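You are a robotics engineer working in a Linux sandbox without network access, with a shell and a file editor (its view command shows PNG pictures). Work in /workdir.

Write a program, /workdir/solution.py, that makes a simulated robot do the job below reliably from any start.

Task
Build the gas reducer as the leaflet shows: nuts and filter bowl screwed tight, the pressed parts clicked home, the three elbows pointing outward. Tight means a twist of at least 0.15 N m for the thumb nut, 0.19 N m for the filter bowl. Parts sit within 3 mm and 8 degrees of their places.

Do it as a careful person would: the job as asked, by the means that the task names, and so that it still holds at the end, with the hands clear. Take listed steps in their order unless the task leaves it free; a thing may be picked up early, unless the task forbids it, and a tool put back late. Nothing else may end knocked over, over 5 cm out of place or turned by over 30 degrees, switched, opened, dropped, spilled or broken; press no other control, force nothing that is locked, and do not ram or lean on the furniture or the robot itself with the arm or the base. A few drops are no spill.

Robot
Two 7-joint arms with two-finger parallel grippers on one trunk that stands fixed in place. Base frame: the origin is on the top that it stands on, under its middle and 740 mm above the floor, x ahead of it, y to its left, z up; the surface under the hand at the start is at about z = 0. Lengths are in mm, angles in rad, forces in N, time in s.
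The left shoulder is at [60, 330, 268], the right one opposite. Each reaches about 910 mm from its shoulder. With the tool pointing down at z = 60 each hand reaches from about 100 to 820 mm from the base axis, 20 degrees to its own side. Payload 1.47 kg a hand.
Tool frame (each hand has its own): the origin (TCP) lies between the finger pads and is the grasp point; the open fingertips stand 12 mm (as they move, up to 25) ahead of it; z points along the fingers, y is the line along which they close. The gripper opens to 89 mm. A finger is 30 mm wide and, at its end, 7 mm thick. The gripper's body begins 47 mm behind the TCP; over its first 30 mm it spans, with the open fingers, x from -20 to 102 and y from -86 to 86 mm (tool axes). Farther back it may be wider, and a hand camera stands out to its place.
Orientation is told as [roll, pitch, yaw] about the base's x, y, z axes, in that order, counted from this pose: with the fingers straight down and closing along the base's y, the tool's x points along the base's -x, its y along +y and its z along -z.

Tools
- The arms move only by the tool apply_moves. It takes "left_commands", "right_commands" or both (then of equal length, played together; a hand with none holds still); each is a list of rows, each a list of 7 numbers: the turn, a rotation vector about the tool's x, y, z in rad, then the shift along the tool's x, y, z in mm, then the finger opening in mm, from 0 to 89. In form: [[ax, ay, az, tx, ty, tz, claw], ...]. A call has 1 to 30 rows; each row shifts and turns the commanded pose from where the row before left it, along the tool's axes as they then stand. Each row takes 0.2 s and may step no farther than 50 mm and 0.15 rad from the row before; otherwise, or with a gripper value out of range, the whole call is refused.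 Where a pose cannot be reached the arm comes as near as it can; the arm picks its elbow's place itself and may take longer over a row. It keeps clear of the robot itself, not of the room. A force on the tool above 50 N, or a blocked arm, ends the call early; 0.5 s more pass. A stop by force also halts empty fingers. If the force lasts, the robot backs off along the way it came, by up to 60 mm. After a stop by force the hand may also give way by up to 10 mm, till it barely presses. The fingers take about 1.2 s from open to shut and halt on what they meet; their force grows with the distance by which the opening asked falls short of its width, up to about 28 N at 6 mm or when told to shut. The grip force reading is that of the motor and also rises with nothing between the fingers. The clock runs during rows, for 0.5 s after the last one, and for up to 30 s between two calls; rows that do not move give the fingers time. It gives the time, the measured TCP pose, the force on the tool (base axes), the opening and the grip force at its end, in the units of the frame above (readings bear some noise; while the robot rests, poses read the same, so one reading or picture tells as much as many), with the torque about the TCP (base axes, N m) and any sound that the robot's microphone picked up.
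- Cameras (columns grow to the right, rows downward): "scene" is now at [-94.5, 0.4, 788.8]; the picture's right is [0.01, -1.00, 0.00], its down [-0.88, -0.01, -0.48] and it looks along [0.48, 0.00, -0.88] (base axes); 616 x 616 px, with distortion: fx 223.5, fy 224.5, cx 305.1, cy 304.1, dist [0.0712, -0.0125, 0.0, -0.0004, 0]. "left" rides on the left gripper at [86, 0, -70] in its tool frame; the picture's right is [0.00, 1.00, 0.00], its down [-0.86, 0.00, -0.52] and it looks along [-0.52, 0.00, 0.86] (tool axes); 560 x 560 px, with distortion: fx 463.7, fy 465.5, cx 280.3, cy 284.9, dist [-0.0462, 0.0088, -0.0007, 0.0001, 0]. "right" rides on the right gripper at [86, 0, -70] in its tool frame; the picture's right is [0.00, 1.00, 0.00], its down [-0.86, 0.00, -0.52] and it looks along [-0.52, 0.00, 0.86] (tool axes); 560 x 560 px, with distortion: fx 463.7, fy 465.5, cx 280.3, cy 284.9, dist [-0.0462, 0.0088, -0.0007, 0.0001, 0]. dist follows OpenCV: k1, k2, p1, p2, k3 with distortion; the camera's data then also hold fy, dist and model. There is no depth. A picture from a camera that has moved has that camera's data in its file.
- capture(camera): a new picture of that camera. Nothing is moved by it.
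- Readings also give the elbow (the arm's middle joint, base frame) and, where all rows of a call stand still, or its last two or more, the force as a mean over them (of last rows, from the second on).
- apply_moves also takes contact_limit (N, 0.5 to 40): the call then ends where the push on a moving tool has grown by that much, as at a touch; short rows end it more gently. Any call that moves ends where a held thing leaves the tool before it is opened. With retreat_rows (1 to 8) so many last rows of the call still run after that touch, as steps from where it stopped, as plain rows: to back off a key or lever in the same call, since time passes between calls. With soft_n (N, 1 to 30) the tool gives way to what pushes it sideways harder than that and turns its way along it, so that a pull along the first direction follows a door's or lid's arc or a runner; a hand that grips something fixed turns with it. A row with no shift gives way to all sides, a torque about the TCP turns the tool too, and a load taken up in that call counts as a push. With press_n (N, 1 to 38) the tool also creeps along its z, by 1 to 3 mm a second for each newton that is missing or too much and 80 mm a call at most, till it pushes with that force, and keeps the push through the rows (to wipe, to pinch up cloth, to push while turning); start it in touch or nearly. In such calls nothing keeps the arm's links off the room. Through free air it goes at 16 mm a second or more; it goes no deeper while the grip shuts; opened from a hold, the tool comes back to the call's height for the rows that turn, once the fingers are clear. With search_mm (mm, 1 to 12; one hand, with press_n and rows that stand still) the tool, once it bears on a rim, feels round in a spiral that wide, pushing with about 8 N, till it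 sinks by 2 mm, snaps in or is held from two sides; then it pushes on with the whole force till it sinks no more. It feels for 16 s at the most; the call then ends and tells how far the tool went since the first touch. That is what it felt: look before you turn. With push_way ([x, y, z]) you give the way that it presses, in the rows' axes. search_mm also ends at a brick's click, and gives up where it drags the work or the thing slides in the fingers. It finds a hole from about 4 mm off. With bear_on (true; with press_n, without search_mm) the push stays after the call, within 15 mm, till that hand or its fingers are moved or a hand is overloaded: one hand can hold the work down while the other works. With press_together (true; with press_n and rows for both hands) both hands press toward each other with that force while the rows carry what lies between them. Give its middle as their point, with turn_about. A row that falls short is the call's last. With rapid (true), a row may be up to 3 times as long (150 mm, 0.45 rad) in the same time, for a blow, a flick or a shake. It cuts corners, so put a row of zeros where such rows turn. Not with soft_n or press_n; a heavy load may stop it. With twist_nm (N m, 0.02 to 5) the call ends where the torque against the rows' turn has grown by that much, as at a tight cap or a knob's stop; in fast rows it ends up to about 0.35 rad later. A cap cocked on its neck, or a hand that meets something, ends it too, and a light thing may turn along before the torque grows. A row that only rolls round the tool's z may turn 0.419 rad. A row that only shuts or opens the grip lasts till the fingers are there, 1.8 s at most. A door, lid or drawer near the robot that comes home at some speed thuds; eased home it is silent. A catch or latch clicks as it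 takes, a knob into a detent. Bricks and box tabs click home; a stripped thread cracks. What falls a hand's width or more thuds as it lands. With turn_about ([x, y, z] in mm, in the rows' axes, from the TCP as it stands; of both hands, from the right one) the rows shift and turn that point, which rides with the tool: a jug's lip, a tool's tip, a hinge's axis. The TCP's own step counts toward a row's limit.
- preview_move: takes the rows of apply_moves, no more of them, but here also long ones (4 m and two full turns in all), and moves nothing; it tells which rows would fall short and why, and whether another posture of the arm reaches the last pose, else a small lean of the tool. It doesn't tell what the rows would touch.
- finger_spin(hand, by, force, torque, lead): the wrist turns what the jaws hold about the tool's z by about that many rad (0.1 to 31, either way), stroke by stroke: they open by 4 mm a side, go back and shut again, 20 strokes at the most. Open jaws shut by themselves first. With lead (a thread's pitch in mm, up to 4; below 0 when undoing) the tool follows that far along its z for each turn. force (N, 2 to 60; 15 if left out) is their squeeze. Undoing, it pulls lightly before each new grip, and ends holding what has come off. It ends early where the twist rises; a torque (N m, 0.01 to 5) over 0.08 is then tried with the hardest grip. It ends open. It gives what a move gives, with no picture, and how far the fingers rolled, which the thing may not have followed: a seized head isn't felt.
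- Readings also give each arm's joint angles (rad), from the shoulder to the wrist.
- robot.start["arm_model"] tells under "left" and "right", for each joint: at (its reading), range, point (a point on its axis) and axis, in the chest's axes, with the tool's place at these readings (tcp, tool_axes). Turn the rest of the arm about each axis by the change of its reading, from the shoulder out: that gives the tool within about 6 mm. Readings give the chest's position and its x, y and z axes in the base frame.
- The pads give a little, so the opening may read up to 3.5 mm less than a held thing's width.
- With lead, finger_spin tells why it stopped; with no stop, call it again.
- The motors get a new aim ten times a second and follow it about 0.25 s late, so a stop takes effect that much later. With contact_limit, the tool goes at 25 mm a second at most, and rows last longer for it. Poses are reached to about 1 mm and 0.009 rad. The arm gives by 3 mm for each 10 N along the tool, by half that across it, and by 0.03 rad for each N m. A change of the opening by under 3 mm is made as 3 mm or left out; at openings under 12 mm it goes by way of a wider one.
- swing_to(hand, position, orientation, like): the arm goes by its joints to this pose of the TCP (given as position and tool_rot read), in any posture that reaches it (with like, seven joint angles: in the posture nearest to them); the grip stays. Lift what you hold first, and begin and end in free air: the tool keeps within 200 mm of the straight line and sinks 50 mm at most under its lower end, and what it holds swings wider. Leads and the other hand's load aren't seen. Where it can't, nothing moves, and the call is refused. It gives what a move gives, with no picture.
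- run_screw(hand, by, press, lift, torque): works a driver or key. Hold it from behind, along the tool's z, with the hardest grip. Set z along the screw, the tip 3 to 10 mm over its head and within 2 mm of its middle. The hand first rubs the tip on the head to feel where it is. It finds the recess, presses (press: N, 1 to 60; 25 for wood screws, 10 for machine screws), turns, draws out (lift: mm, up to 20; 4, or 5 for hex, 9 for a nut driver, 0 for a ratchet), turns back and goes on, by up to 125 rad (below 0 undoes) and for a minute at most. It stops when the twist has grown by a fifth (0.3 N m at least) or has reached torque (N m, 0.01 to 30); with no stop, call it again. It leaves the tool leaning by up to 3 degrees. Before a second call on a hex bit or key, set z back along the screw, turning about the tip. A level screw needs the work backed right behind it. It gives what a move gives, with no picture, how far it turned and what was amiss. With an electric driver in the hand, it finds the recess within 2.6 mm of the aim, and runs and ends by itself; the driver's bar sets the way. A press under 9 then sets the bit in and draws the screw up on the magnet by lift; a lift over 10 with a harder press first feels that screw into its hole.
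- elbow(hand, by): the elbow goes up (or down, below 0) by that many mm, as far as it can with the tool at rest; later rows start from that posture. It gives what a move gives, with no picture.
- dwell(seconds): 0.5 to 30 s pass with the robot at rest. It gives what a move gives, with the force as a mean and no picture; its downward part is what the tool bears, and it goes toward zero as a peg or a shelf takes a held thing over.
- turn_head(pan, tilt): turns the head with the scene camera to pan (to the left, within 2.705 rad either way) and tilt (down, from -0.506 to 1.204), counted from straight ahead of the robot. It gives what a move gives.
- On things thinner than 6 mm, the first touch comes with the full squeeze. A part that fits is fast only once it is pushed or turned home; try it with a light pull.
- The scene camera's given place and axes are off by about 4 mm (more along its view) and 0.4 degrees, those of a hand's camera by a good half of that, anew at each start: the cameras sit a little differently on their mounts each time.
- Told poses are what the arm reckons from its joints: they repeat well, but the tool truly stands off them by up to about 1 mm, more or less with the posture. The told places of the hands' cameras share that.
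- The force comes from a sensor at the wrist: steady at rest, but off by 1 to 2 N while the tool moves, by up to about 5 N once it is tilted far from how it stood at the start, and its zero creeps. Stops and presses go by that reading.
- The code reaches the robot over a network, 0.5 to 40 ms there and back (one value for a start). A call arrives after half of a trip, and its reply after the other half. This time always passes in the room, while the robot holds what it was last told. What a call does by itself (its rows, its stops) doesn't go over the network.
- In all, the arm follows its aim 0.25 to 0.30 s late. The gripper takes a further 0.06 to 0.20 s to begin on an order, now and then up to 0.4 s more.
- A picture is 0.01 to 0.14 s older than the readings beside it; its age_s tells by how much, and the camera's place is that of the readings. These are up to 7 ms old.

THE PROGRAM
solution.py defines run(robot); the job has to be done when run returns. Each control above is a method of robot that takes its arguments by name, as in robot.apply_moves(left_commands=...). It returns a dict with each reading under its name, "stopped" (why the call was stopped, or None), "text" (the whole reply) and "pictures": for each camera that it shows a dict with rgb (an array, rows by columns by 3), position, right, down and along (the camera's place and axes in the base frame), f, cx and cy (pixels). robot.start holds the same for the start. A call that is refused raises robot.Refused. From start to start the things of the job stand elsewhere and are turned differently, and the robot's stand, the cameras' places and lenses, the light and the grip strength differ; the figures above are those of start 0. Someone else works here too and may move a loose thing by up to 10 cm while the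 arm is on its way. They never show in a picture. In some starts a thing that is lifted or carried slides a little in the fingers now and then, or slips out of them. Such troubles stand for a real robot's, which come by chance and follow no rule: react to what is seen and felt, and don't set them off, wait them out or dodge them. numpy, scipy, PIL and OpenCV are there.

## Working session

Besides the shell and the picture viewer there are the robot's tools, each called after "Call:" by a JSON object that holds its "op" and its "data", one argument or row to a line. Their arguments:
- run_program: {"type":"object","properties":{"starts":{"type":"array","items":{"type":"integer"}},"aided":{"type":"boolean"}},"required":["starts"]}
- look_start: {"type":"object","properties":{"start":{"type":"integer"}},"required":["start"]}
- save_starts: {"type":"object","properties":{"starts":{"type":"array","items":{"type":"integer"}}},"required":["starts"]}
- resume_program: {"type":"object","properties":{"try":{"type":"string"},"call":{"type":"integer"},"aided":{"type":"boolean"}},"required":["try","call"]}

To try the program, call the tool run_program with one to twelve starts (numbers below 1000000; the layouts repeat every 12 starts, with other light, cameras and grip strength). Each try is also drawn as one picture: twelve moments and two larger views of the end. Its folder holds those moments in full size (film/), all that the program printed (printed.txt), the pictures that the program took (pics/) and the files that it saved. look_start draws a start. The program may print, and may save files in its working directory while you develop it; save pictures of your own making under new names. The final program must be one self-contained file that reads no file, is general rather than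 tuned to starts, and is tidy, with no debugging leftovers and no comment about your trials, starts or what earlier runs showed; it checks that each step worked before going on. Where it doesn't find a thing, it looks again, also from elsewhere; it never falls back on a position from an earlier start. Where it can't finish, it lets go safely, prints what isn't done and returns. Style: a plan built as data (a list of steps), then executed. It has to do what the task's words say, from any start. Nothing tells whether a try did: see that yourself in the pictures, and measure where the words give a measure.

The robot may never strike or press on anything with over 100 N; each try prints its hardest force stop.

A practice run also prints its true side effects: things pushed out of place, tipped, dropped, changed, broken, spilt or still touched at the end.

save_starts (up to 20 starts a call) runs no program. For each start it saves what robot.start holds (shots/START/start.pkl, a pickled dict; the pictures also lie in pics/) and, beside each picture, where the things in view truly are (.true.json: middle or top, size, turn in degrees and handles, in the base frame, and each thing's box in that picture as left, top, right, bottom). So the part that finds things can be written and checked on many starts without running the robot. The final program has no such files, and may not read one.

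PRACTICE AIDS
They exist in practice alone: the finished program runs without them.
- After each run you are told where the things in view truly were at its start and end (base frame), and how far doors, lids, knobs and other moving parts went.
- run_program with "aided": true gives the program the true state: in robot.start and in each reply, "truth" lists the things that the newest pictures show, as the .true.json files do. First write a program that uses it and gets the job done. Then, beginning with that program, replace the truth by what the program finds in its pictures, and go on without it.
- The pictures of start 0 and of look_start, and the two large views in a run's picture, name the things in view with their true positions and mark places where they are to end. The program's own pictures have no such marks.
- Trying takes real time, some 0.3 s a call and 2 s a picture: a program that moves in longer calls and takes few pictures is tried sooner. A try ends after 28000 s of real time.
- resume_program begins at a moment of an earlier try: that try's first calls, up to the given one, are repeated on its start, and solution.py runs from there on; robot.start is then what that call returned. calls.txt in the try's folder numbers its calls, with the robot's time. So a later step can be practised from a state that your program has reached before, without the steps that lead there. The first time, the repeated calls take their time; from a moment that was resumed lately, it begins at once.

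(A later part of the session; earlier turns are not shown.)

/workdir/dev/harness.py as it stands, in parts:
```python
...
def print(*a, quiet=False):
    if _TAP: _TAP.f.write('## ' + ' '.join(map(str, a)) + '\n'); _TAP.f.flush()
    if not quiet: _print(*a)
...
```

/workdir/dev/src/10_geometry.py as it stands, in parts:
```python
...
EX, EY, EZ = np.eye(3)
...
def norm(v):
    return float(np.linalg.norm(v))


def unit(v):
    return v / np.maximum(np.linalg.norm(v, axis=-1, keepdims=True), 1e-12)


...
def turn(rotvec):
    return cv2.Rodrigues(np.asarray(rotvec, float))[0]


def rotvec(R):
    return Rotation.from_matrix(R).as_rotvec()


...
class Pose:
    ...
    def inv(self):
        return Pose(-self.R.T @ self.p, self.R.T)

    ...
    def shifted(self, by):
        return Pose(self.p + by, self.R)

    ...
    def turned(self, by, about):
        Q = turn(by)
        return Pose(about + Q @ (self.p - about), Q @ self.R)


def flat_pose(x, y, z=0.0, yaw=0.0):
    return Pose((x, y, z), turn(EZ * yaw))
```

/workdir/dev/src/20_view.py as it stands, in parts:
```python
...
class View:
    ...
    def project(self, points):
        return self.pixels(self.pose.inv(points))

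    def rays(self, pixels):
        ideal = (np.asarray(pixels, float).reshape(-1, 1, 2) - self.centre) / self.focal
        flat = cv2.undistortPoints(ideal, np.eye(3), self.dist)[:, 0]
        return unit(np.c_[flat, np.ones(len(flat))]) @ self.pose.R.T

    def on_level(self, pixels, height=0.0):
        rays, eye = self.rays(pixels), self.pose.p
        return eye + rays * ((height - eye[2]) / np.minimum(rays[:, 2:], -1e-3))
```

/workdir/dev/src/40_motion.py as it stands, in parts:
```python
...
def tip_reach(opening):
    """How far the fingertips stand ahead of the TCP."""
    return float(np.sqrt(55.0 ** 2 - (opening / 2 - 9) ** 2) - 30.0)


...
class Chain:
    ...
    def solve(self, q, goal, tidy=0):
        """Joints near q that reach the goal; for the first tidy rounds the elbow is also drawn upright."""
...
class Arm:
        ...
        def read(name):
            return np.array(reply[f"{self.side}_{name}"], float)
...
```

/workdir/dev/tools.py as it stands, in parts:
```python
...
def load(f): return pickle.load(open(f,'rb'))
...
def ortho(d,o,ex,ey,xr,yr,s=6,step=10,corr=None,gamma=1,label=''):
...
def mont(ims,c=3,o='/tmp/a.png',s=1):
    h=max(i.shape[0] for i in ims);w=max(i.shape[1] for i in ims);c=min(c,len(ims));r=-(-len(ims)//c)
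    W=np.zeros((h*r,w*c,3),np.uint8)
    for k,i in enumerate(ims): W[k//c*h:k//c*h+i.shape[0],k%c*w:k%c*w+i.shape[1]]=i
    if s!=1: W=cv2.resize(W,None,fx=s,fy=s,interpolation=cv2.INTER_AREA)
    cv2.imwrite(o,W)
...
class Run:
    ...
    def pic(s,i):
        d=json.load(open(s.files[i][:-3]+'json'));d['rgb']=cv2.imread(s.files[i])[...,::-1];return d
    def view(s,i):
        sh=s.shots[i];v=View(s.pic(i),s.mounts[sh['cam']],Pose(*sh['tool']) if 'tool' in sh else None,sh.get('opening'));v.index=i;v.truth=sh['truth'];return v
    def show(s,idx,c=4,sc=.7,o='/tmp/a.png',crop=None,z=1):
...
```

Call:
{"op": "run_program", "data": {
  "starts": [0],
  "aided": true
}}

```text
start 0: the program ran to its end; ended at 89 s after 70 calls; force stops 0; side effects: none; picture: runs/004_start0/film.png
truly, at the start (base frame, mm): valve lever middle [279.0, 156.0, 4.0], turned 0.0 degrees; diaphragm middle [293.0, 343.0, 11.0], turned -23.0 degrees; main spring middle [122.0, 28.0, 15.0], turned 141.0 degrees; spring seat middle [405.0, 202.0, 7.0], turned 21.0 degrees; reducer cover middle [482.0, 302.0, 27.0], turned 124.0 degrees; filter element middle [466.0, -63.0, 13.0], turned -42.0 degrees; ring magnet middle [277.0, 230.0, 5.0], turned -80.0 degrees; thumb nut middle [482.0, -165.0, 7.0], turned -111.0 degrees; thumb nut middle [194.0, -399.0, 7.0], turned 75.0 degrees; thumb nut middle [147.0, -79.0, 7.0], turned -150.0 degrees; thumb nut middle [363.0, -329.0, 7.0], turned 129.0 degrees; adjuster cap middle [427.0, -161.0, 7.0], turned -120.0 degrees; filter bowl middle [202.0, 18.0, 19.0], turned 166.0 degrees; water elbow middle [475.0, -340.0, 9.0], turned 113.0 degrees; water elbow middle [378.0, -392.0, 9.0], turned 137.0 degrees; gas elbow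 middle [402.0, -248.0, 8.0], turned 23.0 degrees
truly, at the end (base frame, mm): valve lever middle [279.0, 156.0, 4.0], turned 0.0 degrees; diaphragm middle [293.0, 343.0, 11.0], turned -23.0 degrees; main spring middle [122.0, 28.0, 15.0], turned 141.0 degrees; spring seat middle [405.0, 202.0, 7.0], turned 21.0 degrees; reducer cover middle [482.0, 302.0, 27.0], turned 124.0 degrees; filter element middle [466.0, -63.0, 13.0], turned -42.0 degrees; ring magnet middle [277.0, 230.0, 5.0], turned -80.0 degrees; thumb nut middle [482.0, -165.0, 7.0], turned -111.0 degrees; thumb nut middle [194.0, -399.0, 7.0], turned 75.0 degrees; thumb nut middle [147.0, -79.0, 7.0], turned -150.0 degrees; thumb nut middle [363.0, -329.0, 7.0], turned 129.0 degrees; adjuster cap middle [427.0, -161.0, 7.0], turned -120.0 degrees; filter bowl middle [202.0, 18.0, 19.0], turned 166.0 degrees; water elbow middle [475.0, -340.0, 9.0], turned 113.0 degrees; water elbow middle [378.0, -392.0, 9.0], turned 137.0 degrees; gas elbow middle [402.0, -248.0, 8.0], turned 23.0 degrees
[-0.08 -0.86 -0.69  2.34 -0.5   1.54 -1.2 ] [-1.05 -0.6  -0.03  2.38 -0.02  1.37 -1.71] [-0.99 -0.61 -0.07  2.38 -0.04  1.37 -1.69]
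[-0.08 -0.87 -0.69  2.34 -0.5   1.54 -1.19] [-1.05 -0.6  -0.03  2.37 -0.02  1.37 -1.72] [-1.   -0.61 -0.07  2.38 -0.04  1.37 -1.69]
real 72s, in calls 72s, pictures 20
```

```bash
cd /workdir; grep -E "swing|short|REFUS" runs/004_start0/log.txt | cut -c1-420; python3 -c "
exec(open('dev/tools.py').read())
r=Run(4);r.show(range(len(r.shots)),5,.6)"
```

```text
3 t7.2 swing_to {'hand':'left','position':[200.4,599.5,299.5],'orientation':[0.0,-0.0019999999999997797,2.497],'like':[-1.0487793646080494,-0.6044337224356865,-0.031220479694484535,2.3763363384217353,-0.020188492903212243,1.3692561958587042,-1.7148696534946]} -> [200.6,599.1,298.7] [-0.002,-0.003,2.494] [-0.1,-0.1,-0.1] [0.01,-0.02,0.0] 88.7 0.0 q[-1.0,-0.6,-0.1,2.4,-0.0,1.4,-1.7] 
6 t14.4 swing_to {'hand':'right','position':[199.5,-599.6,299.9],'orientation':[-0.0020000000000000018,0.0020000000000000018,-2.5009999999999994],'like':[-1.0526530775722025,-0.6037538316513991,-0.03163291657162402,2.3741387162195164,-0.01660397375635376,1.373181075641434,-1.7161088555912059]} -> [199.9,-599.3,299.9] [-0.002,-0.004,-2.498] [0.4,0.0,0.3] [0.0,0.07,0.0] 88.7 0.0 q[-1.0,-0.6,-0.1,2.4,-0.0,1.4,-1.7] 
```

View /tmp/a.png

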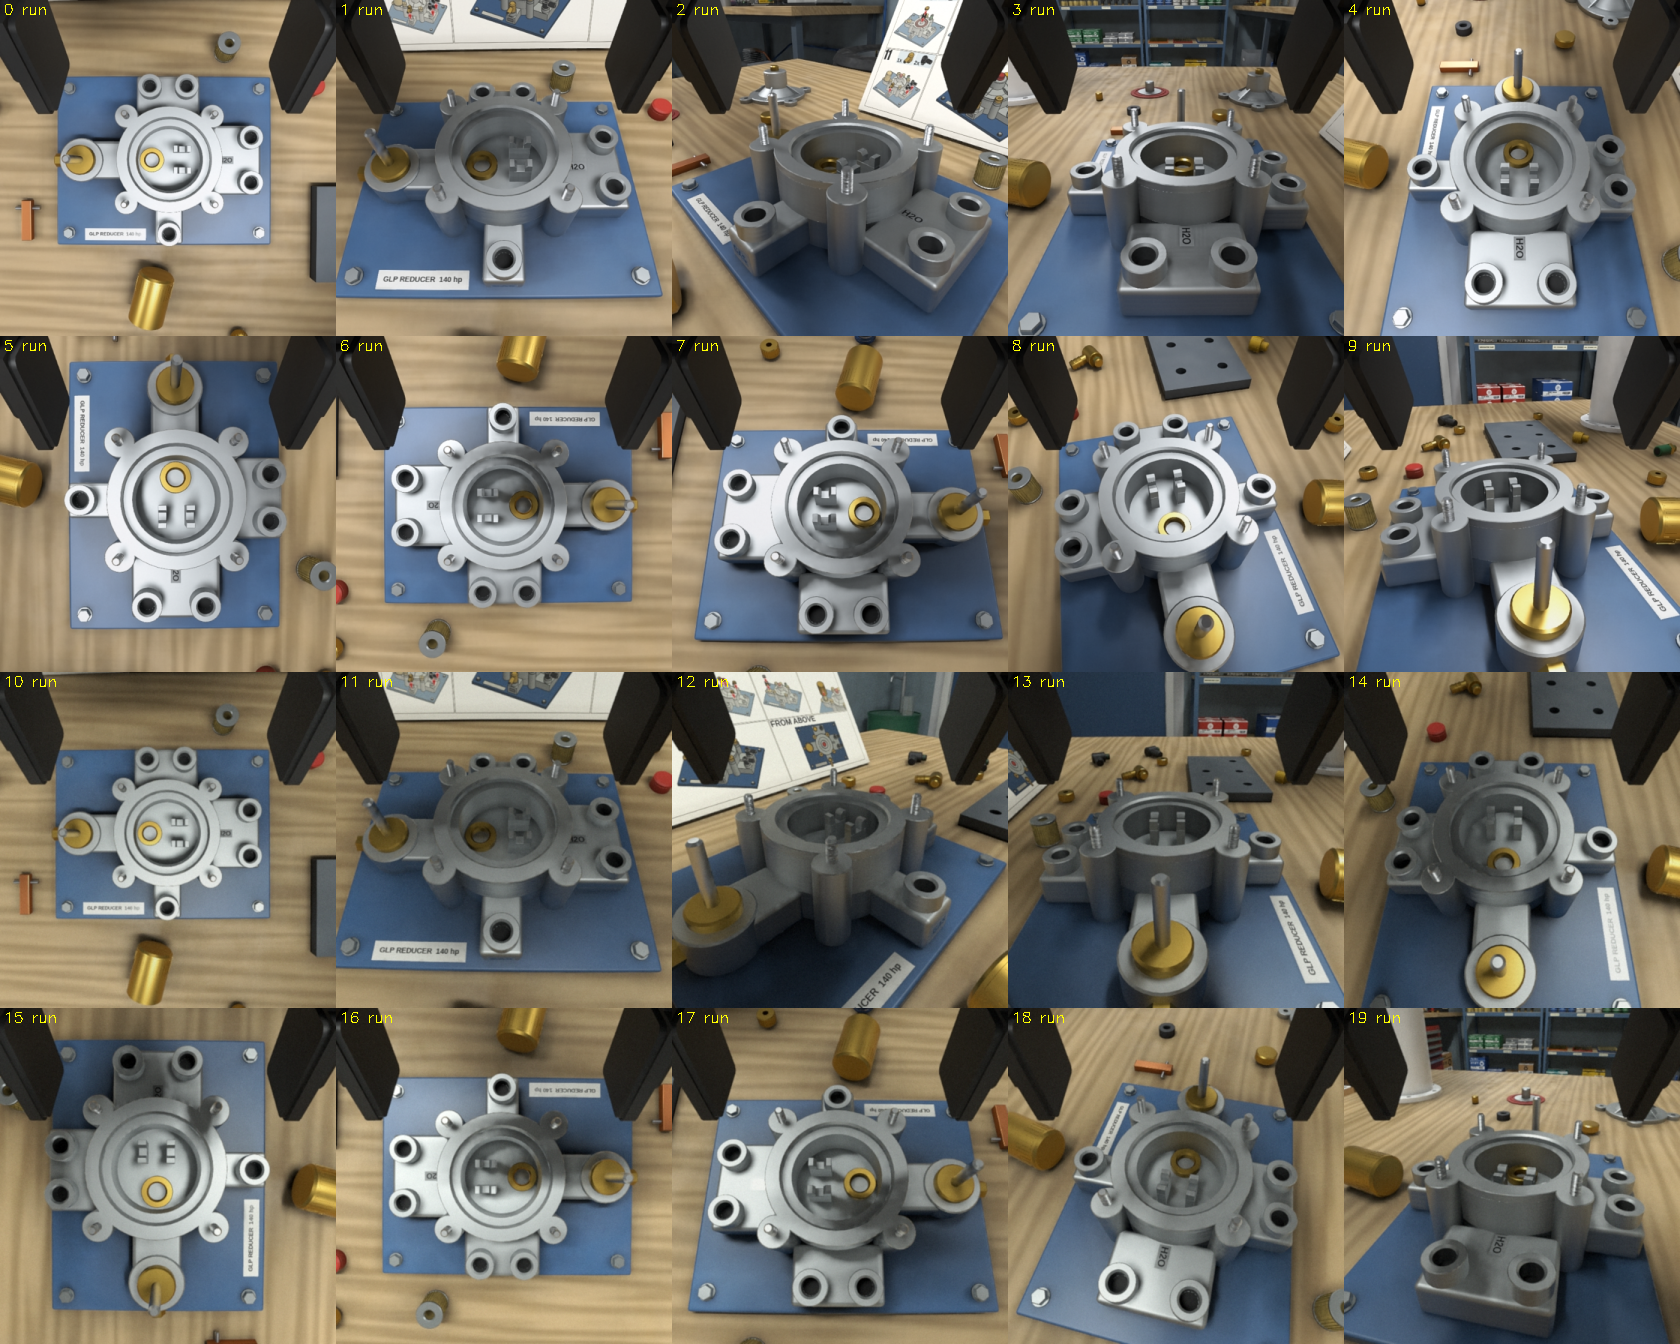

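```bash
cd /workdir && cat > dev/src/15_shapes.py <<'EOF'
# ---------------------------------------------------------------- shapes

@dataclass
class Piece:
    """A skin of quadrilaterals: corners[i, j] is corner j of ring i, rings counted from the underside."""
    corners: np.ndarray
    colour: str
    smooth: bool = True
    drawn: bool = True

    def at(self, pose):
        return Piece(pose(self.corners), self.colour, self.smooth, self.drawn)


def lathe(colour, profile, x=0.0, y=0.0, sides=None, drawn=True):
    """A turned piece from (radius, height) pairs that run out along the underside, up, and in along the top."""
    r, z = np.array(profile, float).T
    count = sides or (24 if r.max() < 14 else 48)
    a = np.arange(count) * 2 * np.pi / count
    r = r * (1 if sides else 1 + 3.3 / count ** 2)
    corners = np.stack([np.outer(r, np.cos(a)) + x, np.outer(r, np.sin(a)) + y, np.outer(z, np.ones(count))], -1)
    return Piece(corners, colour, not sides, drawn)


def rod(colour, radius, z0, z1, x=0.0, y=0.0, **options):
    return lathe(colour, [(0, z0), (radius, z0), (radius, z1), (0, z1)], x, y, **options)


def brick(colour, x0, x1, y0, y1, z0, z1, drawn=True):
    (x0, x1), (y0, y1) = sorted((x0, x1)), sorted((y0, y1))
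    ring = np.array([(x0, y0), (x1, y0), (x1, y1), (x0, y1)], float)
    middle = np.tile(ring.mean(0), (4, 1))
    rings = [np.c_[xy, np.full(4, z)] for xy, z in ((middle, z0), (ring, z0), (ring, z1), (middle, z1))]
    return Piece(np.array(rings), colour, False, drawn)


def spread(starts, ends, spacing):
    """Evenly spaced points on line segments, with the segment and the length that each stands for."""
    lengths = np.linalg.norm(ends - starts, axis=1)
    counts = np.where(lengths > 0.05, np.maximum(1, np.round(lengths / spacing)), 0).astype(int)
    owner = np.repeat(np.arange(len(starts)), counts)
    share = (np.arange(counts.sum()) - np.repeat(np.cumsum(counts) - counts, counts) + 0.5) / counts[owner]
    return starts[owner] + (ends - starts)[owner] * share[:, None], owner, (lengths / np.maximum(counts, 1))[owner]


class Shape:
    def __init__(self, *pieces, spacing=1.6):
        self.pieces = pieces
        quads, normals, colours, edges = [], [], [], []
        for piece in pieces:
            here, beside = piece.corners, np.roll(piece.corners, -1, 1)
            quad = np.stack([here[:-1], beside[:-1], beside[1:], here[1:]], 2)
            normal = unit(np.cross(quad[:, :, 2] - quad[:, :, 0], quad[:, :, 3] - quad[:, :, 1]))
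            quads.append(quad.reshape(-1, 4, 3))
            normals.append(normal.reshape(-1, 3))
            colours += [piece.colour] * len(quads[-1])
            rings = (here[1:-1], beside[1:-1], normal[:-1], normal[1:], True)
            seams = (here[:-1], here[1:], np.roll(normal, 1, 1), normal, not piece.smooth)
            for *arrays, creased in (rings, seams) if piece.drawn else ():
                a, b, left, right = (array.reshape(-1, 3) for array in arrays)
                points, i, lengths = spread(a, b, spacing)
                sharp = creased & ((left * right).sum(1) < 0.8)
                edges.append((points, unit(b - a)[i], left[i], right[i], sharp[i], lengths))
        self.quads, self.normals, self.colours = np.vstack(quads), np.vstack(normals), np.array(colours)
        self.points, self.ways, self.left, self.right, self.sharp, self.lengths = map(np.concatenate, zip(*edges))
        self.corners = np.unique(self.quads.reshape(-1, 3).round(2), axis=0)
        self.middle = (self.corners.min(0) + self.corners.max(0)) / 2
        self.radius = float(np.linalg.norm(self.corners - self.middle, axis=1).max())

    @cached_property
    def balls(self):
        _, keep = np.unique((self.corners / 5).round(), axis=0, return_index=True)
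        return np.c_[self.corners[keep], np.ones(len(keep))]

    @cached_property
    def patches(self):
        """Points spread over the surface, with their normals, colours and areas."""
        q = self.quads
        points, i, lengths = spread((q[:, 0] + q[:, 1]) / 2, (q[:, 2] + q[:, 3]) / 2, 2.5)
        widths = np.linalg.norm(q[:, 1] - q[:, 0] + q[:, 2] - q[:, 3], axis=1) / 2
        return points, self.normals[i], self.colours[i], lengths * widths[i]

    def hides(self, eye, points):
        """Which points lie behind this shape as seen from the eye, all in the shape's own frame."""
        hidden = np.zeros(len(points), bool)
        sight = points - eye
        reach = np.linalg.norm(sight, axis=1)
        sight = sight / reach[:, None]
        near = np.flatnonzero(np.linalg.norm(np.cross(sight, self.middle - eye), axis=1) < self.radius)
        offsets = ((self.quads[:, 0] - eye) * self.normals).sum(1)
        facing = offsets < 0
        corners, normals, offsets = unit(self.quads[facing] - eye), self.normals[facing], offsets[facing]
        centres = unit(corners.sum(1))
        i, j = np.nonzero(sight[near] @ centres.T >= np.einsum("qck,qk->qc", corners, centres).min(1))
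        i = near[i]
        walls = np.cross(corners, np.roll(corners, -1, 1))
        inside = (np.einsum("nck,nk->nc", walls[j], sight[i]) <= 1e-12).all(1)
        slope = np.minimum((normals[j] * sight[i]).sum(1), -1e-9)
        hidden[i[inside & (offsets[j] / slope < reach[i] - 0.7)]] = True
        return hidden


@lru_cache(maxsize=64)
def finger_shape(opening, margin=0.0):
    tip, half, m = tip_reach(opening), opening / 2, margin
    return Shape(*(brick("black", -wide - m, wide + m, side * (half + inner - m), side * (half + outer + m),
                         tip - back, tip - front + m)
                   for side in (-1, 1)
                   for wide, inner, outer, front, back in ((15, 0, 6.5, 0, 41), (8, 6, 12.5, 10, 41),
                                                           (16, 0, 19, 39, 75), (8, 12, 48, 44, 85))))


EOF
cat >> dev/src/20_view.py <<'EOF'
    @cached_property
    def tones(self):
        """The picture as lightness and two colour differences, each nearly independent of the exposure."""
        r, g, b = np.log(cv2.GaussianBlur(self.rgb.astype(np.float32), (0, 0), 0.7) + 18).transpose(2, 0, 1)
        return np.dstack([(r + g + b) / 3, 1.5 * (r - g), (r + g) / 2 - b])

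    def sample(self, image, pixels):
        flat = pixels.reshape(-1, pixels.shape[-2], 2).astype(np.float32)
        if not flat.size:
            return np.zeros(pixels.shape[:-1] + image.shape[2:])
        values = cv2.remap(image, flat, None, cv2.INTER_LINEAR, borderMode=cv2.BORDER_REPLICATE)
        return values.reshape(pixels.shape[:-1] + image.shape[2:])

    def sees(self, points, things=()):
        """Which points are in the picture and hidden neither by the fingers nor by the (shape, pose) pairs."""
        pixels = self.project(points)
        seen = ((pixels > 3) & (pixels < self.size - 4)).all(1) & (self.pose.inv(points)[:, 2] > 20)
        fingers = [(finger_shape(round(self.opening * 2) / 2, 0.9), self.tool)] if self.tool else []
        for shape, pose in [*things, *fingers]:
            back = pose.inv
            seen[seen] = ~shape.hides(back(self.pose.p), back(points[seen]))
        return seen

    def contour(self, shape, pose, others=()):
        """The indices of the shape's edge points that show as an outline or a crease."""
        sight = unit(pose.inv(self.pose.p) - shape.points)
        left, right = (sight * shape.left).sum(1) > 0, (sight * shape.right).sum(1) > 0
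        picks = np.flatnonzero((left != right) | (shape.sharp & left))
        return picks[self.sees(pose(shape.points[picks]), [(shape, pose), *others])]

    def edge_profiles(self, points, ways, reach):
        """The strength of the picture's edges across each projected edge point, in steps of half a pixel."""
        pixels = self.project(points)
        along = self.project(points + ways * 0.1) - pixels
        scale = np.linalg.norm(along, axis=1) * 10
        along = unit(along)
        across = along[:, ::-1] * (-1, 1)
        offsets = np.arange(-round(reach * 2) - 2, round(reach * 2) + 3) / 2
        lines = pixels[:, None] + across[:, None] * offsets[:, None]
        tones = sum(self.sample(self.tones, lines + along[:, None] * s) for s in (-1.3, 0, 1.3)) / 3
        return pixels, across, scale, offsets[1:-1], np.linalg.norm(tones[:, 2:] - tones[:, :-2], axis=2)

    def match(self, shape, pose, picks, reach):
        """Pairs the picked edge points with the likeliest edge of the picture within reach."""
        points = shape.points[picks]
        pixels, across, scale, offsets, strength = self.edge_profiles(pose(points), shape.ways[picks] @ pose.R.T, reach)
        before, here, after = strength[:, :-2], strength[:, 1:-1], strength[:, 2:]
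        liking = np.sqrt(here) * ((here >= before) & (here > after)) * np.exp(-(offsets[1:-1] / reach) ** 2)
        rows, best = np.arange(len(points)), liking.argmax(1)
        a, b, c = before[rows, best], here[rows, best], after[rows, best]
        shift = offsets[1:-1][best] + np.clip(0.25 * (a - c) / np.minimum(a - 2 * b + c, -1e-9), -0.25, 0.25)
        trust = np.clip((b - 0.015) / 0.06, 0, 1) * (liking[rows, best] > 0)
        return Matches(self, points, pixels + across * shift[:, None], across, trust, shape.lengths[picks] * scale)


@dataclass
class Matches:
    view: View
    points: np.ndarray
    pixels: np.ndarray
    across: np.ndarray
    trust: np.ndarray
    lengths: np.ndarray

    def misses(self, pose, error=Pose()):
        local = ((self.view.pose @ error).inv @ pose)(self.points)
        return ((self.view.pixels(local) - self.pixels) * self.across).sum(1)


@dataclass
class Fit:
    pose: Pose
    score: float
    shown: float


def fit(shape, pose, views, freedom, reaches=(8, 5, 3, 2), others=(), axes=None, mount=None):
    """Lays the shape's edges on those of the pictures.

    freedom is how far the pose is expected to be off: three shifts and three turns along the given axes.
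    With mount, that camera's place on the hand is corrected as well. The score is the share of edges found.
    """
    axes = np.eye(3) if axes is None else axes
    sigma = np.r_[freedom, (3, 3, 3, 0.008, 0.008, 0.008) if mount else np.zeros(6)]
    free = np.flatnonzero(sigma)
    total = np.zeros(len(free))

    def moved(step):
        d = np.zeros(12)
        d[free] = step * sigma[free]
        return pose.turned(axes @ d[3:6], pose(shape.middle)).shifted(axes @ d[:3]), Pose(d[6:9], turn(d[9:]))

    def misses(step):
        return np.concatenate([m.misses(*moved(step)) for m in matches])

    for reach in reaches:
        picks = [view.contour(shape, pose, others) for view in views]
        if sum(map(len, picks)) < 6:
            return Fit(pose, 0.0, 0.0)
        for _ in range(2):
            matches = [view.match(shape, pose, pick, reach) for view, pick in zip(views, picks)]
            trust, lengths = (np.concatenate([getattr(m, name) for m in matches]) for name in ("trust", "lengths"))
            step = np.zeros(len(free))
            left = miss = misses(step)
            if not len(free):
                break
            J = np.stack([misses(row * 1e-3) - miss for row in np.eye(len(free))], 1) / 1e-3
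            for _ in range(4):
                weight = 0.1 * trust * lengths / (1 + (left / (0.3 * reach)) ** 2) ** 2
                step = -np.linalg.solve((J.T * weight) @ J + np.eye(len(free)), (J.T * weight) @ miss + total)
                left = miss + J @ step
            total += step
            pose, error = moved(step)
            if mount:
                mount.error = mount.error @ error
    return Fit(pose, float((trust * lengths * np.exp(-(left / 1.4) ** 2)).sum() / lengths.sum()), float(lengths.sum()))


EOF
python3 - <<'EOF'
p='/workdir/dev/src/20_view.py';s=open(p).read();s=s.replace("-1e-3))\n\n\n    @cached","-1e-3))\n\n    @cached");open(p,'w').write(s)
EOF
cat >> dev/tools.py <<'EOF'
def overlay(v,things,z=2,centre=None,half=None,others=(),label='',raw=False):
    im=v.rgb[...,::-1]
    o=np.zeros(2)
    if centre is not None:
        c=v.project(np.array([centre]))[0];o=np.round(c-half);im=cv2.warpAffine(im,np.array([[1,0,-o[0]],[0,1,-o[1]]]),(2*half,2*half))
    im=cv2.resize(np.ascontiguousarray(im),None,fx=z,fy=z,interpolation=cv2.INTER_CUBIC)
    im=(255*(im/255.)**.8).astype(np.uint8)
    for k,(sh,po) in enumerate([] if raw else things):
        i=v.contour(sh,po,[t for j,t in enumerate(things) if j!=k]+list(others))
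        for u in ((v.project(po(sh.points[i]))-o+.5)*z-.5).round().astype(int):
            if 0<=u[0]<im.shape[1] and 0<=u[1]<im.shape[0]: im[u[1]:u[1]+1+(z>1),u[0]:u[0]+1+(z>1)]=[(0,255,0),(255,0,255),(255,255,0)][k%3]
    if v.tool: im=np.ascontiguousarray(im[::-1,::-1])
    cv2.putText(im,label,(3,14),0,.45,(0,0,0),3);cv2.putText(im,label,(3,14),0,.45,(0,255,255),1)
    return im
def vortho(r,i,*a,**k): return ortho(r.pic(i),*a,corr=r.mounts[r.shots[i]['cam']].error,**k)
def fitparams(make,par,groups,free,reaches=(4,3,2,2),prior=.02):
    """groups: list of (views,pose,others). Fits the named shape parameters."""
    global spread
    par=dict(par);sp=spread
    for reach in reaches:
        log=[]
        def rec(a,b,s):
            p,o,l=sp(a,b,s);log.append((o,((p-a[o])*(b-a)[o]).sum(1)/((b-a)[o]**2).sum(1),l));return p,o,l
        spread=rec;sh=make(**par)
        D=[]
        for k in free:
            it=iter(log)
            def rep(a,b,s):
                o,t,l=next(it);return a[o]+(b-a)[o]*t[:,None],o,l
            spread=rep;D.append((make(**{**par,k:par[k]+.01}).points-sh.points)/.01)
        spread=sp;Js=[];rs=[];ws=[]
        for views,pose,others in groups:
            for v in views:
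                i=v.contour(sh,pose,others);m=v.match(sh,pose,i,reach);r=m.misses(pose);P=m.points;J=[]
                for d in D: m.points=P+d[i]*.01;J.append((m.misses(pose)-r)/.01)
                Js.append(np.array(J).T);rs.append(r);ws.append(m.trust*m.lengths)
        J=np.vstack(Js);r=np.concatenate(rs);w0=np.concatenate(ws);left=r
        for _ in range(4):
            w=w0/(1+(left/(.35*reach))**2)**2;st=-np.linalg.solve((J.T*w)@J+np.eye(len(free))*prior*100,(J.T*w)@r);left=r+J@st
        for k,s in zip(free,st): par[k]=round(par[k]+float(s),2)
    return par
EOF
cat > /tmp/t.py <<'EOF'
exec(open('/workdir/dev/tools.py').read())
r=Run(4);V=[r.view(i) for i in range(20)]
def make(px=90,py=115,pz=8,rr=46,rz=62,ri=37):
    return Shape(brick('blue',-px,px,-py,py,0,pz),lathe('grey',[(rr,30),(rr,rz),(ri,rz),(ri,rz-3)]),spacing=3)
par=dict(px=90,py=115,pz=8,rr=46,rz=62,ri=37)
print(V[0].on_level([(559-97,559-128),(559-450,559-407)],8))
B=[flat_pose(340,0)]*2
for reaches in ((20,14,8),(10,6,4),(5,3,2)):
    sh=make(**par)
    for k,h in enumerate(('left','right')):
        f=fit(sh,B[k],V[k*10:k*10+10],(9,9,1,0,0,.1),reaches,mount=r.mounts[h]);B[k]=f.pose;print(f.pose.p,f.pose.yaw,f.score,r.mounts[h].error.p,rotvec(r.mounts[h].error.R)*57.3)
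    par=fitparams(make,par,[(V[:10],B[0],()),(V[10:],B[1],())],list(par),reaches);print(par)
pickle.dump(([(b.p,b.R) for b in B],{h:(m.error.p,m.error.R) for h,m in r.mounts.items()}),open('/tmp/cal.pkl','wb'))
b=B[0]
def tri(*obs):
    A=0;c=0
    for i,u,v in obs:
        d=V[i].rays([(559-u,559-v)])[0];M=np.eye(3)-np.outer(d,d);A=A+M;c=c+M@V[i].pose.p
    return b.inv(np.linalg.solve(A,c))
def m(*o): return tri(*[(int(y//336)*5+int(x//336),x%336/.6,y%336/.6) for x,y in o])
print('gas',m((169,233),(502,258),(79,499),(502,416),(748,216)))
print('w1',m((250,182),(617,186),(148,606),(405,478),(930,245)))
print('far',m((149,85),(268,473),(523,594),(869,615),(1070,505)))
print('seat',m((152,159),(175,476),(522,505),(864,511),(1182,153)))
print('post',m((1183,51),(1546,543),(982,493),(693,845)))
print('stud',m((762,129),(1579,488),(1247,523),(449,93)))
print('brass',m((174,385),(607,504),(1183,87),(1541,605)))
EOF
python3 /tmp/t.py
```

```text
[[ 434.51  119.7     8.  ]
 [ 254.51 -111.24    8.  ]]
[345.15  -0.04  -3.17] 0.0021801182379801443 0.42173494617064666 [0.23 0.66 4.18] [0.22 0.06 0.  ]
[345.31  -0.76  -2.86] 0.0032687616008031384 0.4053602710950348 [-1.64 -1.12  5.77] [ 0.43  0.09 -0.49]
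{'px': 89.19, 'py': 112.91, 'pz': 10.2, 'rr': 46.35, 'rz': 61.49, 'ri': 37.04}
[345.06  -0.15  -3.34] 0.001400698710294579 0.5478764772576096 [ 0.51 -0.54  4.29] [-0.1  -0.02  0.1 ]
[345.21  -0.84  -2.73] -0.0038706977773252937 0.5224733419919623 [-1.34 -2.19  5.79] [ 0.12  0.01 -0.06]
{'px': 89.08, 'py': 108.63, 'pz': 10.46, 'rr': 46.41, 'rz': 61.4, 'ri': 37.17}
[345.06  -0.09  -3.32] 0.0020224600352363176 0.600519903809056 [ 0.82 -0.53  4.23] [-0.11 -0.11  0.07]
[345.21  -0.88  -2.59] -0.005325835943115864 0.5829137152475002 [-1.28 -2.19  5.74] [ 0.11 -0.    0.04]
{'px': 89.08, 'py': 108.64, 'pz': 10.45, 'rr': 46.4, 'rz': 61.41, 'ri': 37.19}
gas [-70.65   0.53  42.39]
w1 [-21.31 -77.87  42.41]
far [60.1  13.89 79.37]
seat [ 0.3  15.86 47.16]
post [ 0.87 87.43 89.06]
stud [-24.81  40.3   86.41]
brass [ 1.05 84.12 63.07]
```

```bash
cd /workdir && cat > /tmp/t.py <<'EOF'
exec(open('/workdir/dev/tools.py').read())
r=Run(4);B,M=load('/tmp/cal.pkl')
for h in M: r.mounts[h].error=Pose(*M[h])
b=Pose(*B[0]);b.p[2]=0
ims=[vortho(r,6,b((0,0,39)),-EY,EX,(-110,110),(-90,90),4,label='z39'),
vortho(r,6,b((0,0,58)),-EY,EX,(-110,110),(-90,90),4,label='z58'),
vortho(r,2,b((0,0,0)),-EY,EZ,(-110,110),(0,110),4,label='x0'),
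vortho(r,3,b((0,0,0)),EX,EZ,(-110,110),(0,110),4,label='y0'),
]
mont(ims,2)
EOF
python3 /tmp/t.py
```

```text
(no output)
```

View /tmp/a.png

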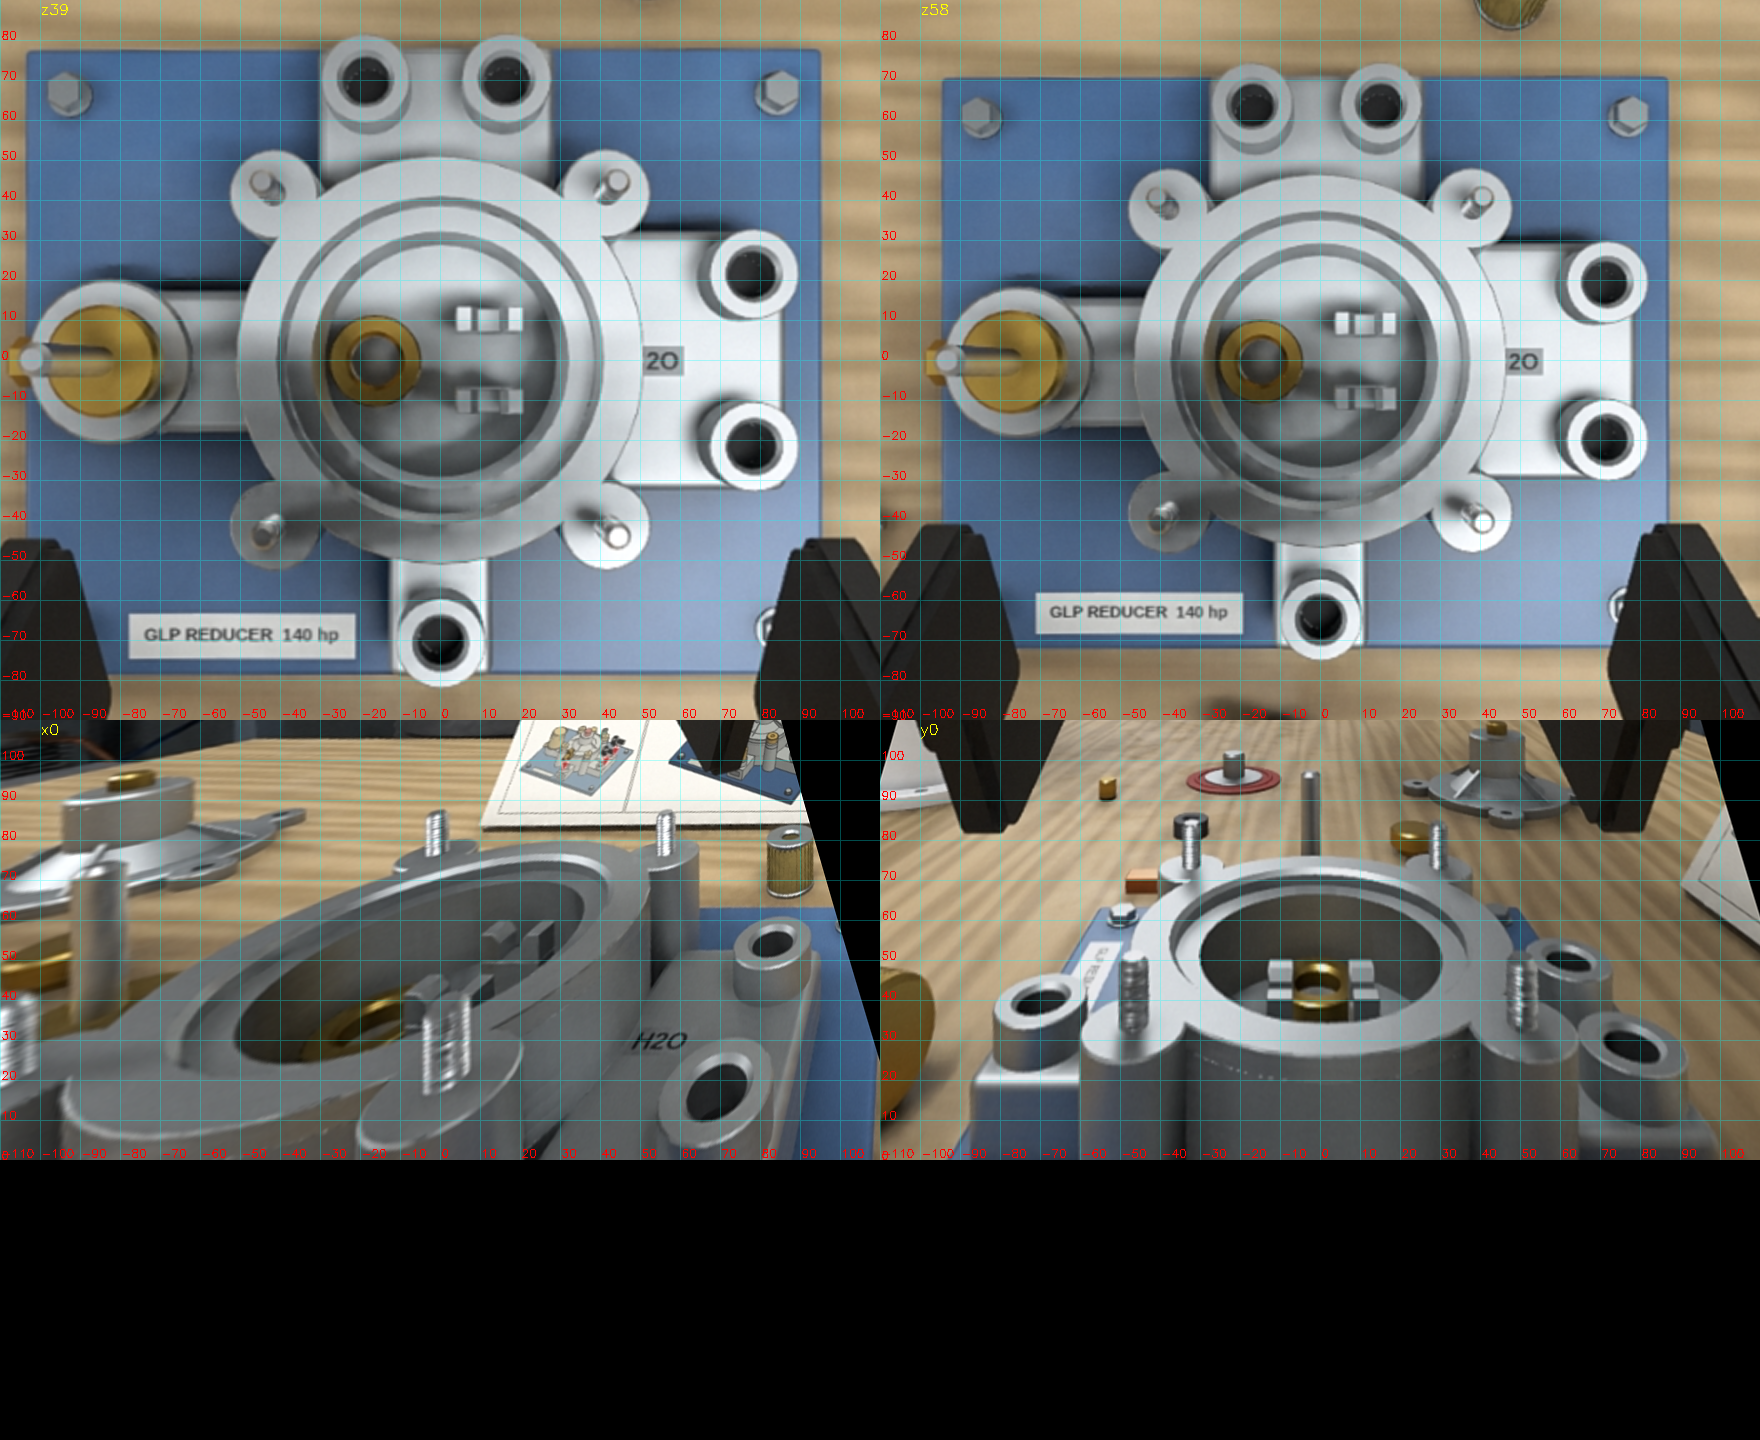

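```bash
cd /workdir && cat > dev/fitbody.py <<'EOF'
exec(open('/workdir/dev/tools.py').read())
r=Run(4);V=[r.view(i) for i in range(20)]
B,M=load('/tmp/cal.pkl')
for h in M: r.mounts[h].error=Pose(*M[h])
par=dict(px=89.5,py0=-109,py1=119,pz=8,rr=46.4,rz=58,ri=37,rc=35.7,lz=53,ci=30,fz=24,sx=38,sr=10,sz=75,st=3,
 gx=-70.5,gz=39,wx=21.5,wy=-78,wz=39,fx=70,fy=18,fzz=39,br=11,bc=7.5,bh=5.9,bd=1.8,bz=29,fb=29,gb=29,ww=33,we=-90,gw=13,ge=-83,fw=30,fe=83,
 vy=17,vz=31,vr=11.5,vc=7.5,vi=6,oy=83,orr=20,oz=38,tr=13.6,tz=45,pr=3.3,ptz=86,o2=22,o2z=31,ow=18,kx0=7,kx1=13,ky=-12,kw=8.2,kz=43,kg=2,kk=4.7,kd=39)
def make(**k):
    g=type('P',(),k)
    P=[brick('blue',-g.px,g.px,g.py0,g.py1,0,g.pz),lathe('grey',[(0,30),(g.rr,30),(g.rr,g.rz),(g.ri,g.rz),(g.rc,g.rz-1.5),(g.rc,g.lz),(g.ci,g.lz),(g.ci,g.fz),(0,g.fz)]),rod('grey',42,8,23,drawn=False)]
    for a in(-1,1):
        for b in(-1,1):
            P+=[rod('grey',g.sr,g.pz,g.rz,a*g.sx,b*g.sx),rod('grey',g.st,g.rz,g.sz,a*g.sx,b*g.sx),brick('grey',a*g.kx0,a*g.kx1,g.ky+b*g.kk,g.ky+b*g.kw,g.fz,g.kz)]
    for x,y,z,z0 in((g.gx,0,g.gz,g.gb),(g.wx,g.wy,g.wz,g.bz),(-g.wx,g.wy,g.wz,g.bz),(g.fx,g.fy,g.fzz,g.fb),(g.fx,-g.fy,g.fzz,g.fb)):
        P+=[lathe('grey',[(g.br,z0),(g.br,z),(g.bc,z),(g.bh,z-g.bd),(g.bh,z-12)],x,y)]
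    P+=[brick('grey',-g.ww,g.ww,g.we,-35,g.pz,g.bz),brick('grey',g.ge,-35,-g.gw,g.gw,g.pz,g.gb),brick('grey',35,g.fe,-g.fw,g.fw,g.pz,g.fb),brick('grey',-g.ow,g.ow,35,g.oy,g.pz,g.o2z-1)]
    P+=[lathe('brass',[(g.vr,g.fz),(g.vr,g.vz),(g.vc,g.vz),(g.vi,g.vz-1.5),(g.vi,g.fz)],0,g.vy),lathe('grey',[(g.o2,g.pz),(g.o2,g.o2z),(g.orr,g.o2z),(g.orr,g.oz),(0,g.oz)],0,g.oy),rod('brass',g.tr,g.oz,g.tz,0,g.oy),rod('grey',g.pr,g.tz,g.ptz,0,g.oy)]
    return Shape(*P,spacing=3)
B=[flat_pose(345,0)]*2
for reaches in ((8,5),(6,4),(4,3),(3,2)):
    sh=make(**par)
    for k,h in enumerate(('left','right')):
        t=time.time();f=fit(sh,B[k],V[k*10:k*10+10],(9,9,1,0,0,.1),reaches,mount=r.mounts[h]);B[k]=f.pose;print(f.pose.p,round(f.pose.yaw,4),round(f.score,3),r.mounts[h].error.p,rotvec(r.mounts[h].error.R)*57.3,round(time.time()-t,1))
    par=fitparams(make,par,[(V[:10],B[0],()),(V[10:],B[1],())],list(par),reaches)
print(par)
pickle.dump(([(b.p,b.R) for b in B],{h:(m.error.p,m.error.R) for h,m in r.mounts.items()}),open('/workdir/dev/cal0.pkl','wb'))
sh=make(**par)
for i,v in enumerate(V):
    f=fit(sh,B[i//10],[v],(3,3,3,0,0,.02),(4,3,2));print(i,f.pose.p,round(f.pose.yaw,4),round(f.score,2),end=' | ')
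mont([overlay(V[i],[(sh,B[0])],1.5) for i in(2,3,6,9)],2)
EOF
python3 dev/fitbody.py
```

```text
[345.13   0.02   0.1 ] 0.0117 0.488 [ 0.03 -1.09  3.5 ] [-0.25  0.11 -0.45] 0.8
[345.25  -0.72   0.45] -0.0017 0.452 [-1.12 -2.5   5.31] [ 0.07 -0.08 -0.19] 0.6
[345.08  -0.05   0.07] 0.0042 0.626 [ 0.48 -0.85  3.48] [-0.18 -0.02 -0.03] 0.5
[345.27  -0.78   0.48] -0.0067 0.587 [-1.05 -2.53  5.39] [ 0.06 -0.09  0.13] 0.5
[345.06  -0.06   0.06] 0.0036 0.646 [ 0.57 -0.8   3.55] [-0.17 -0.04 -0.01] 0.5
[345.26  -0.8    0.48] -0.0063 0.602 [-1.02 -2.49  5.38] [ 0.08 -0.09  0.13] 0.4
[345.06  -0.06   0.08] 0.0025 0.657 [ 0.67 -0.76  3.6 ] [-0.17 -0.07  0.05] 0.4
[345.26  -0.81   0.48] -0.0059 0.611 [-1.16 -2.47  5.42] [ 0.09 -0.05  0.1 ] 0.4
{'px': 89.34, 'py0': -108.97, 'py1': 118.65, 'pz': 6.94, 'rr': 46.6, 'rz': 57.92, 'ri': 37.32, 'rc': 35.92, 'lz': 53.23, 'ci': 30.0, 'fz': 30.15, 'sx': 37.91, 'sr': 10.16, 'sz': 73.01, 'st': 2.74, 'gx': -70.12, 'gz': 40.24, 'wx': 21.47, 'wy': -77.89, 'wz': 40.3, 'fx': 70.23, 'fy': 18.38, 'fzz': 39.89, 'br': 10.97, 'bc': 5.54, 'bh': 5.45, 'bd': 2.35, 'bz': 29.06, 'fb': 27.36, 'gb': 27.94, 'ww': 33.6, 'we': -89.45, 'gw': 12.38, 'ge': -81.39, 'fw': 30.16, 'fe': 82.82, 'vy': 16.77, 'vz': 30.52, 'vr': 11.85, 'vc': 6.46, 'vi': 6.87, 'oy': 85.19, 'orr': 20.71, 'oz': 33.78, 'tr': 14.02, 'tz': 38.32, 'pr': 3.62, 'ptz': 85.44, 'o2': 20.79, 'o2z': 29.43, 'ow': 18.58, 'kx0': 6.82, 'kx1': 12.78, 'ky': -11.75, 'kw': 7.74, 'kz': 44.32, 'kg': 2.0, 'kk': 3.84, 'kd': 39.0}
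0 [344.83  -0.24   1.06] 0.0031 0.82 | 1 [345.08  -0.04   0.02] 0.0031 0.62 | 2 [345.19  -0.01  -0.59] 0.0019 0.57 | 3 [344.96   0.26  -0.21] 0.0022 0.67 | 4 [344.98   0.15  -0.28] 0.002 0.73 | 5 [345.28   0.23  -0.21] 0.0031 0.78 | 6 [344.99  -0.09   0.69] 0.0019 0.77 | 7 [345.29  -0.11   0.32] 0.0021 0.73 | 8 [345.11  -0.4    0.56] 0.0014 0.71 | 9 [345.06   0.05   0.49] 0.0036 0.61 | 10 [345.1   -0.46   1.46] -0.0055 0.8 | 11 [345.17  -0.37  -0.04] -0.0071 0.58 | 12 [345.33  -1.04   0.42] -0.0082 0.51 | 13 [345.14  -0.52   0.53] -0.0055 0.59 | 14 [345.25  -0.89   0.75] -0.0061 0.68 | 15 [345.29  -1.01   0.07] -0.0068 0.73 | 16 [345.48  -0.76   0.76] -0.0067 0.74 | 17 [345.31  -0.88   0.43] -0.0074 0.7 | 18 [345.27  -0.3    0.1 ] -0.0075 0.65 | 19 [345.12  -0.57  -0.04] -0.007 0.61 | 
```

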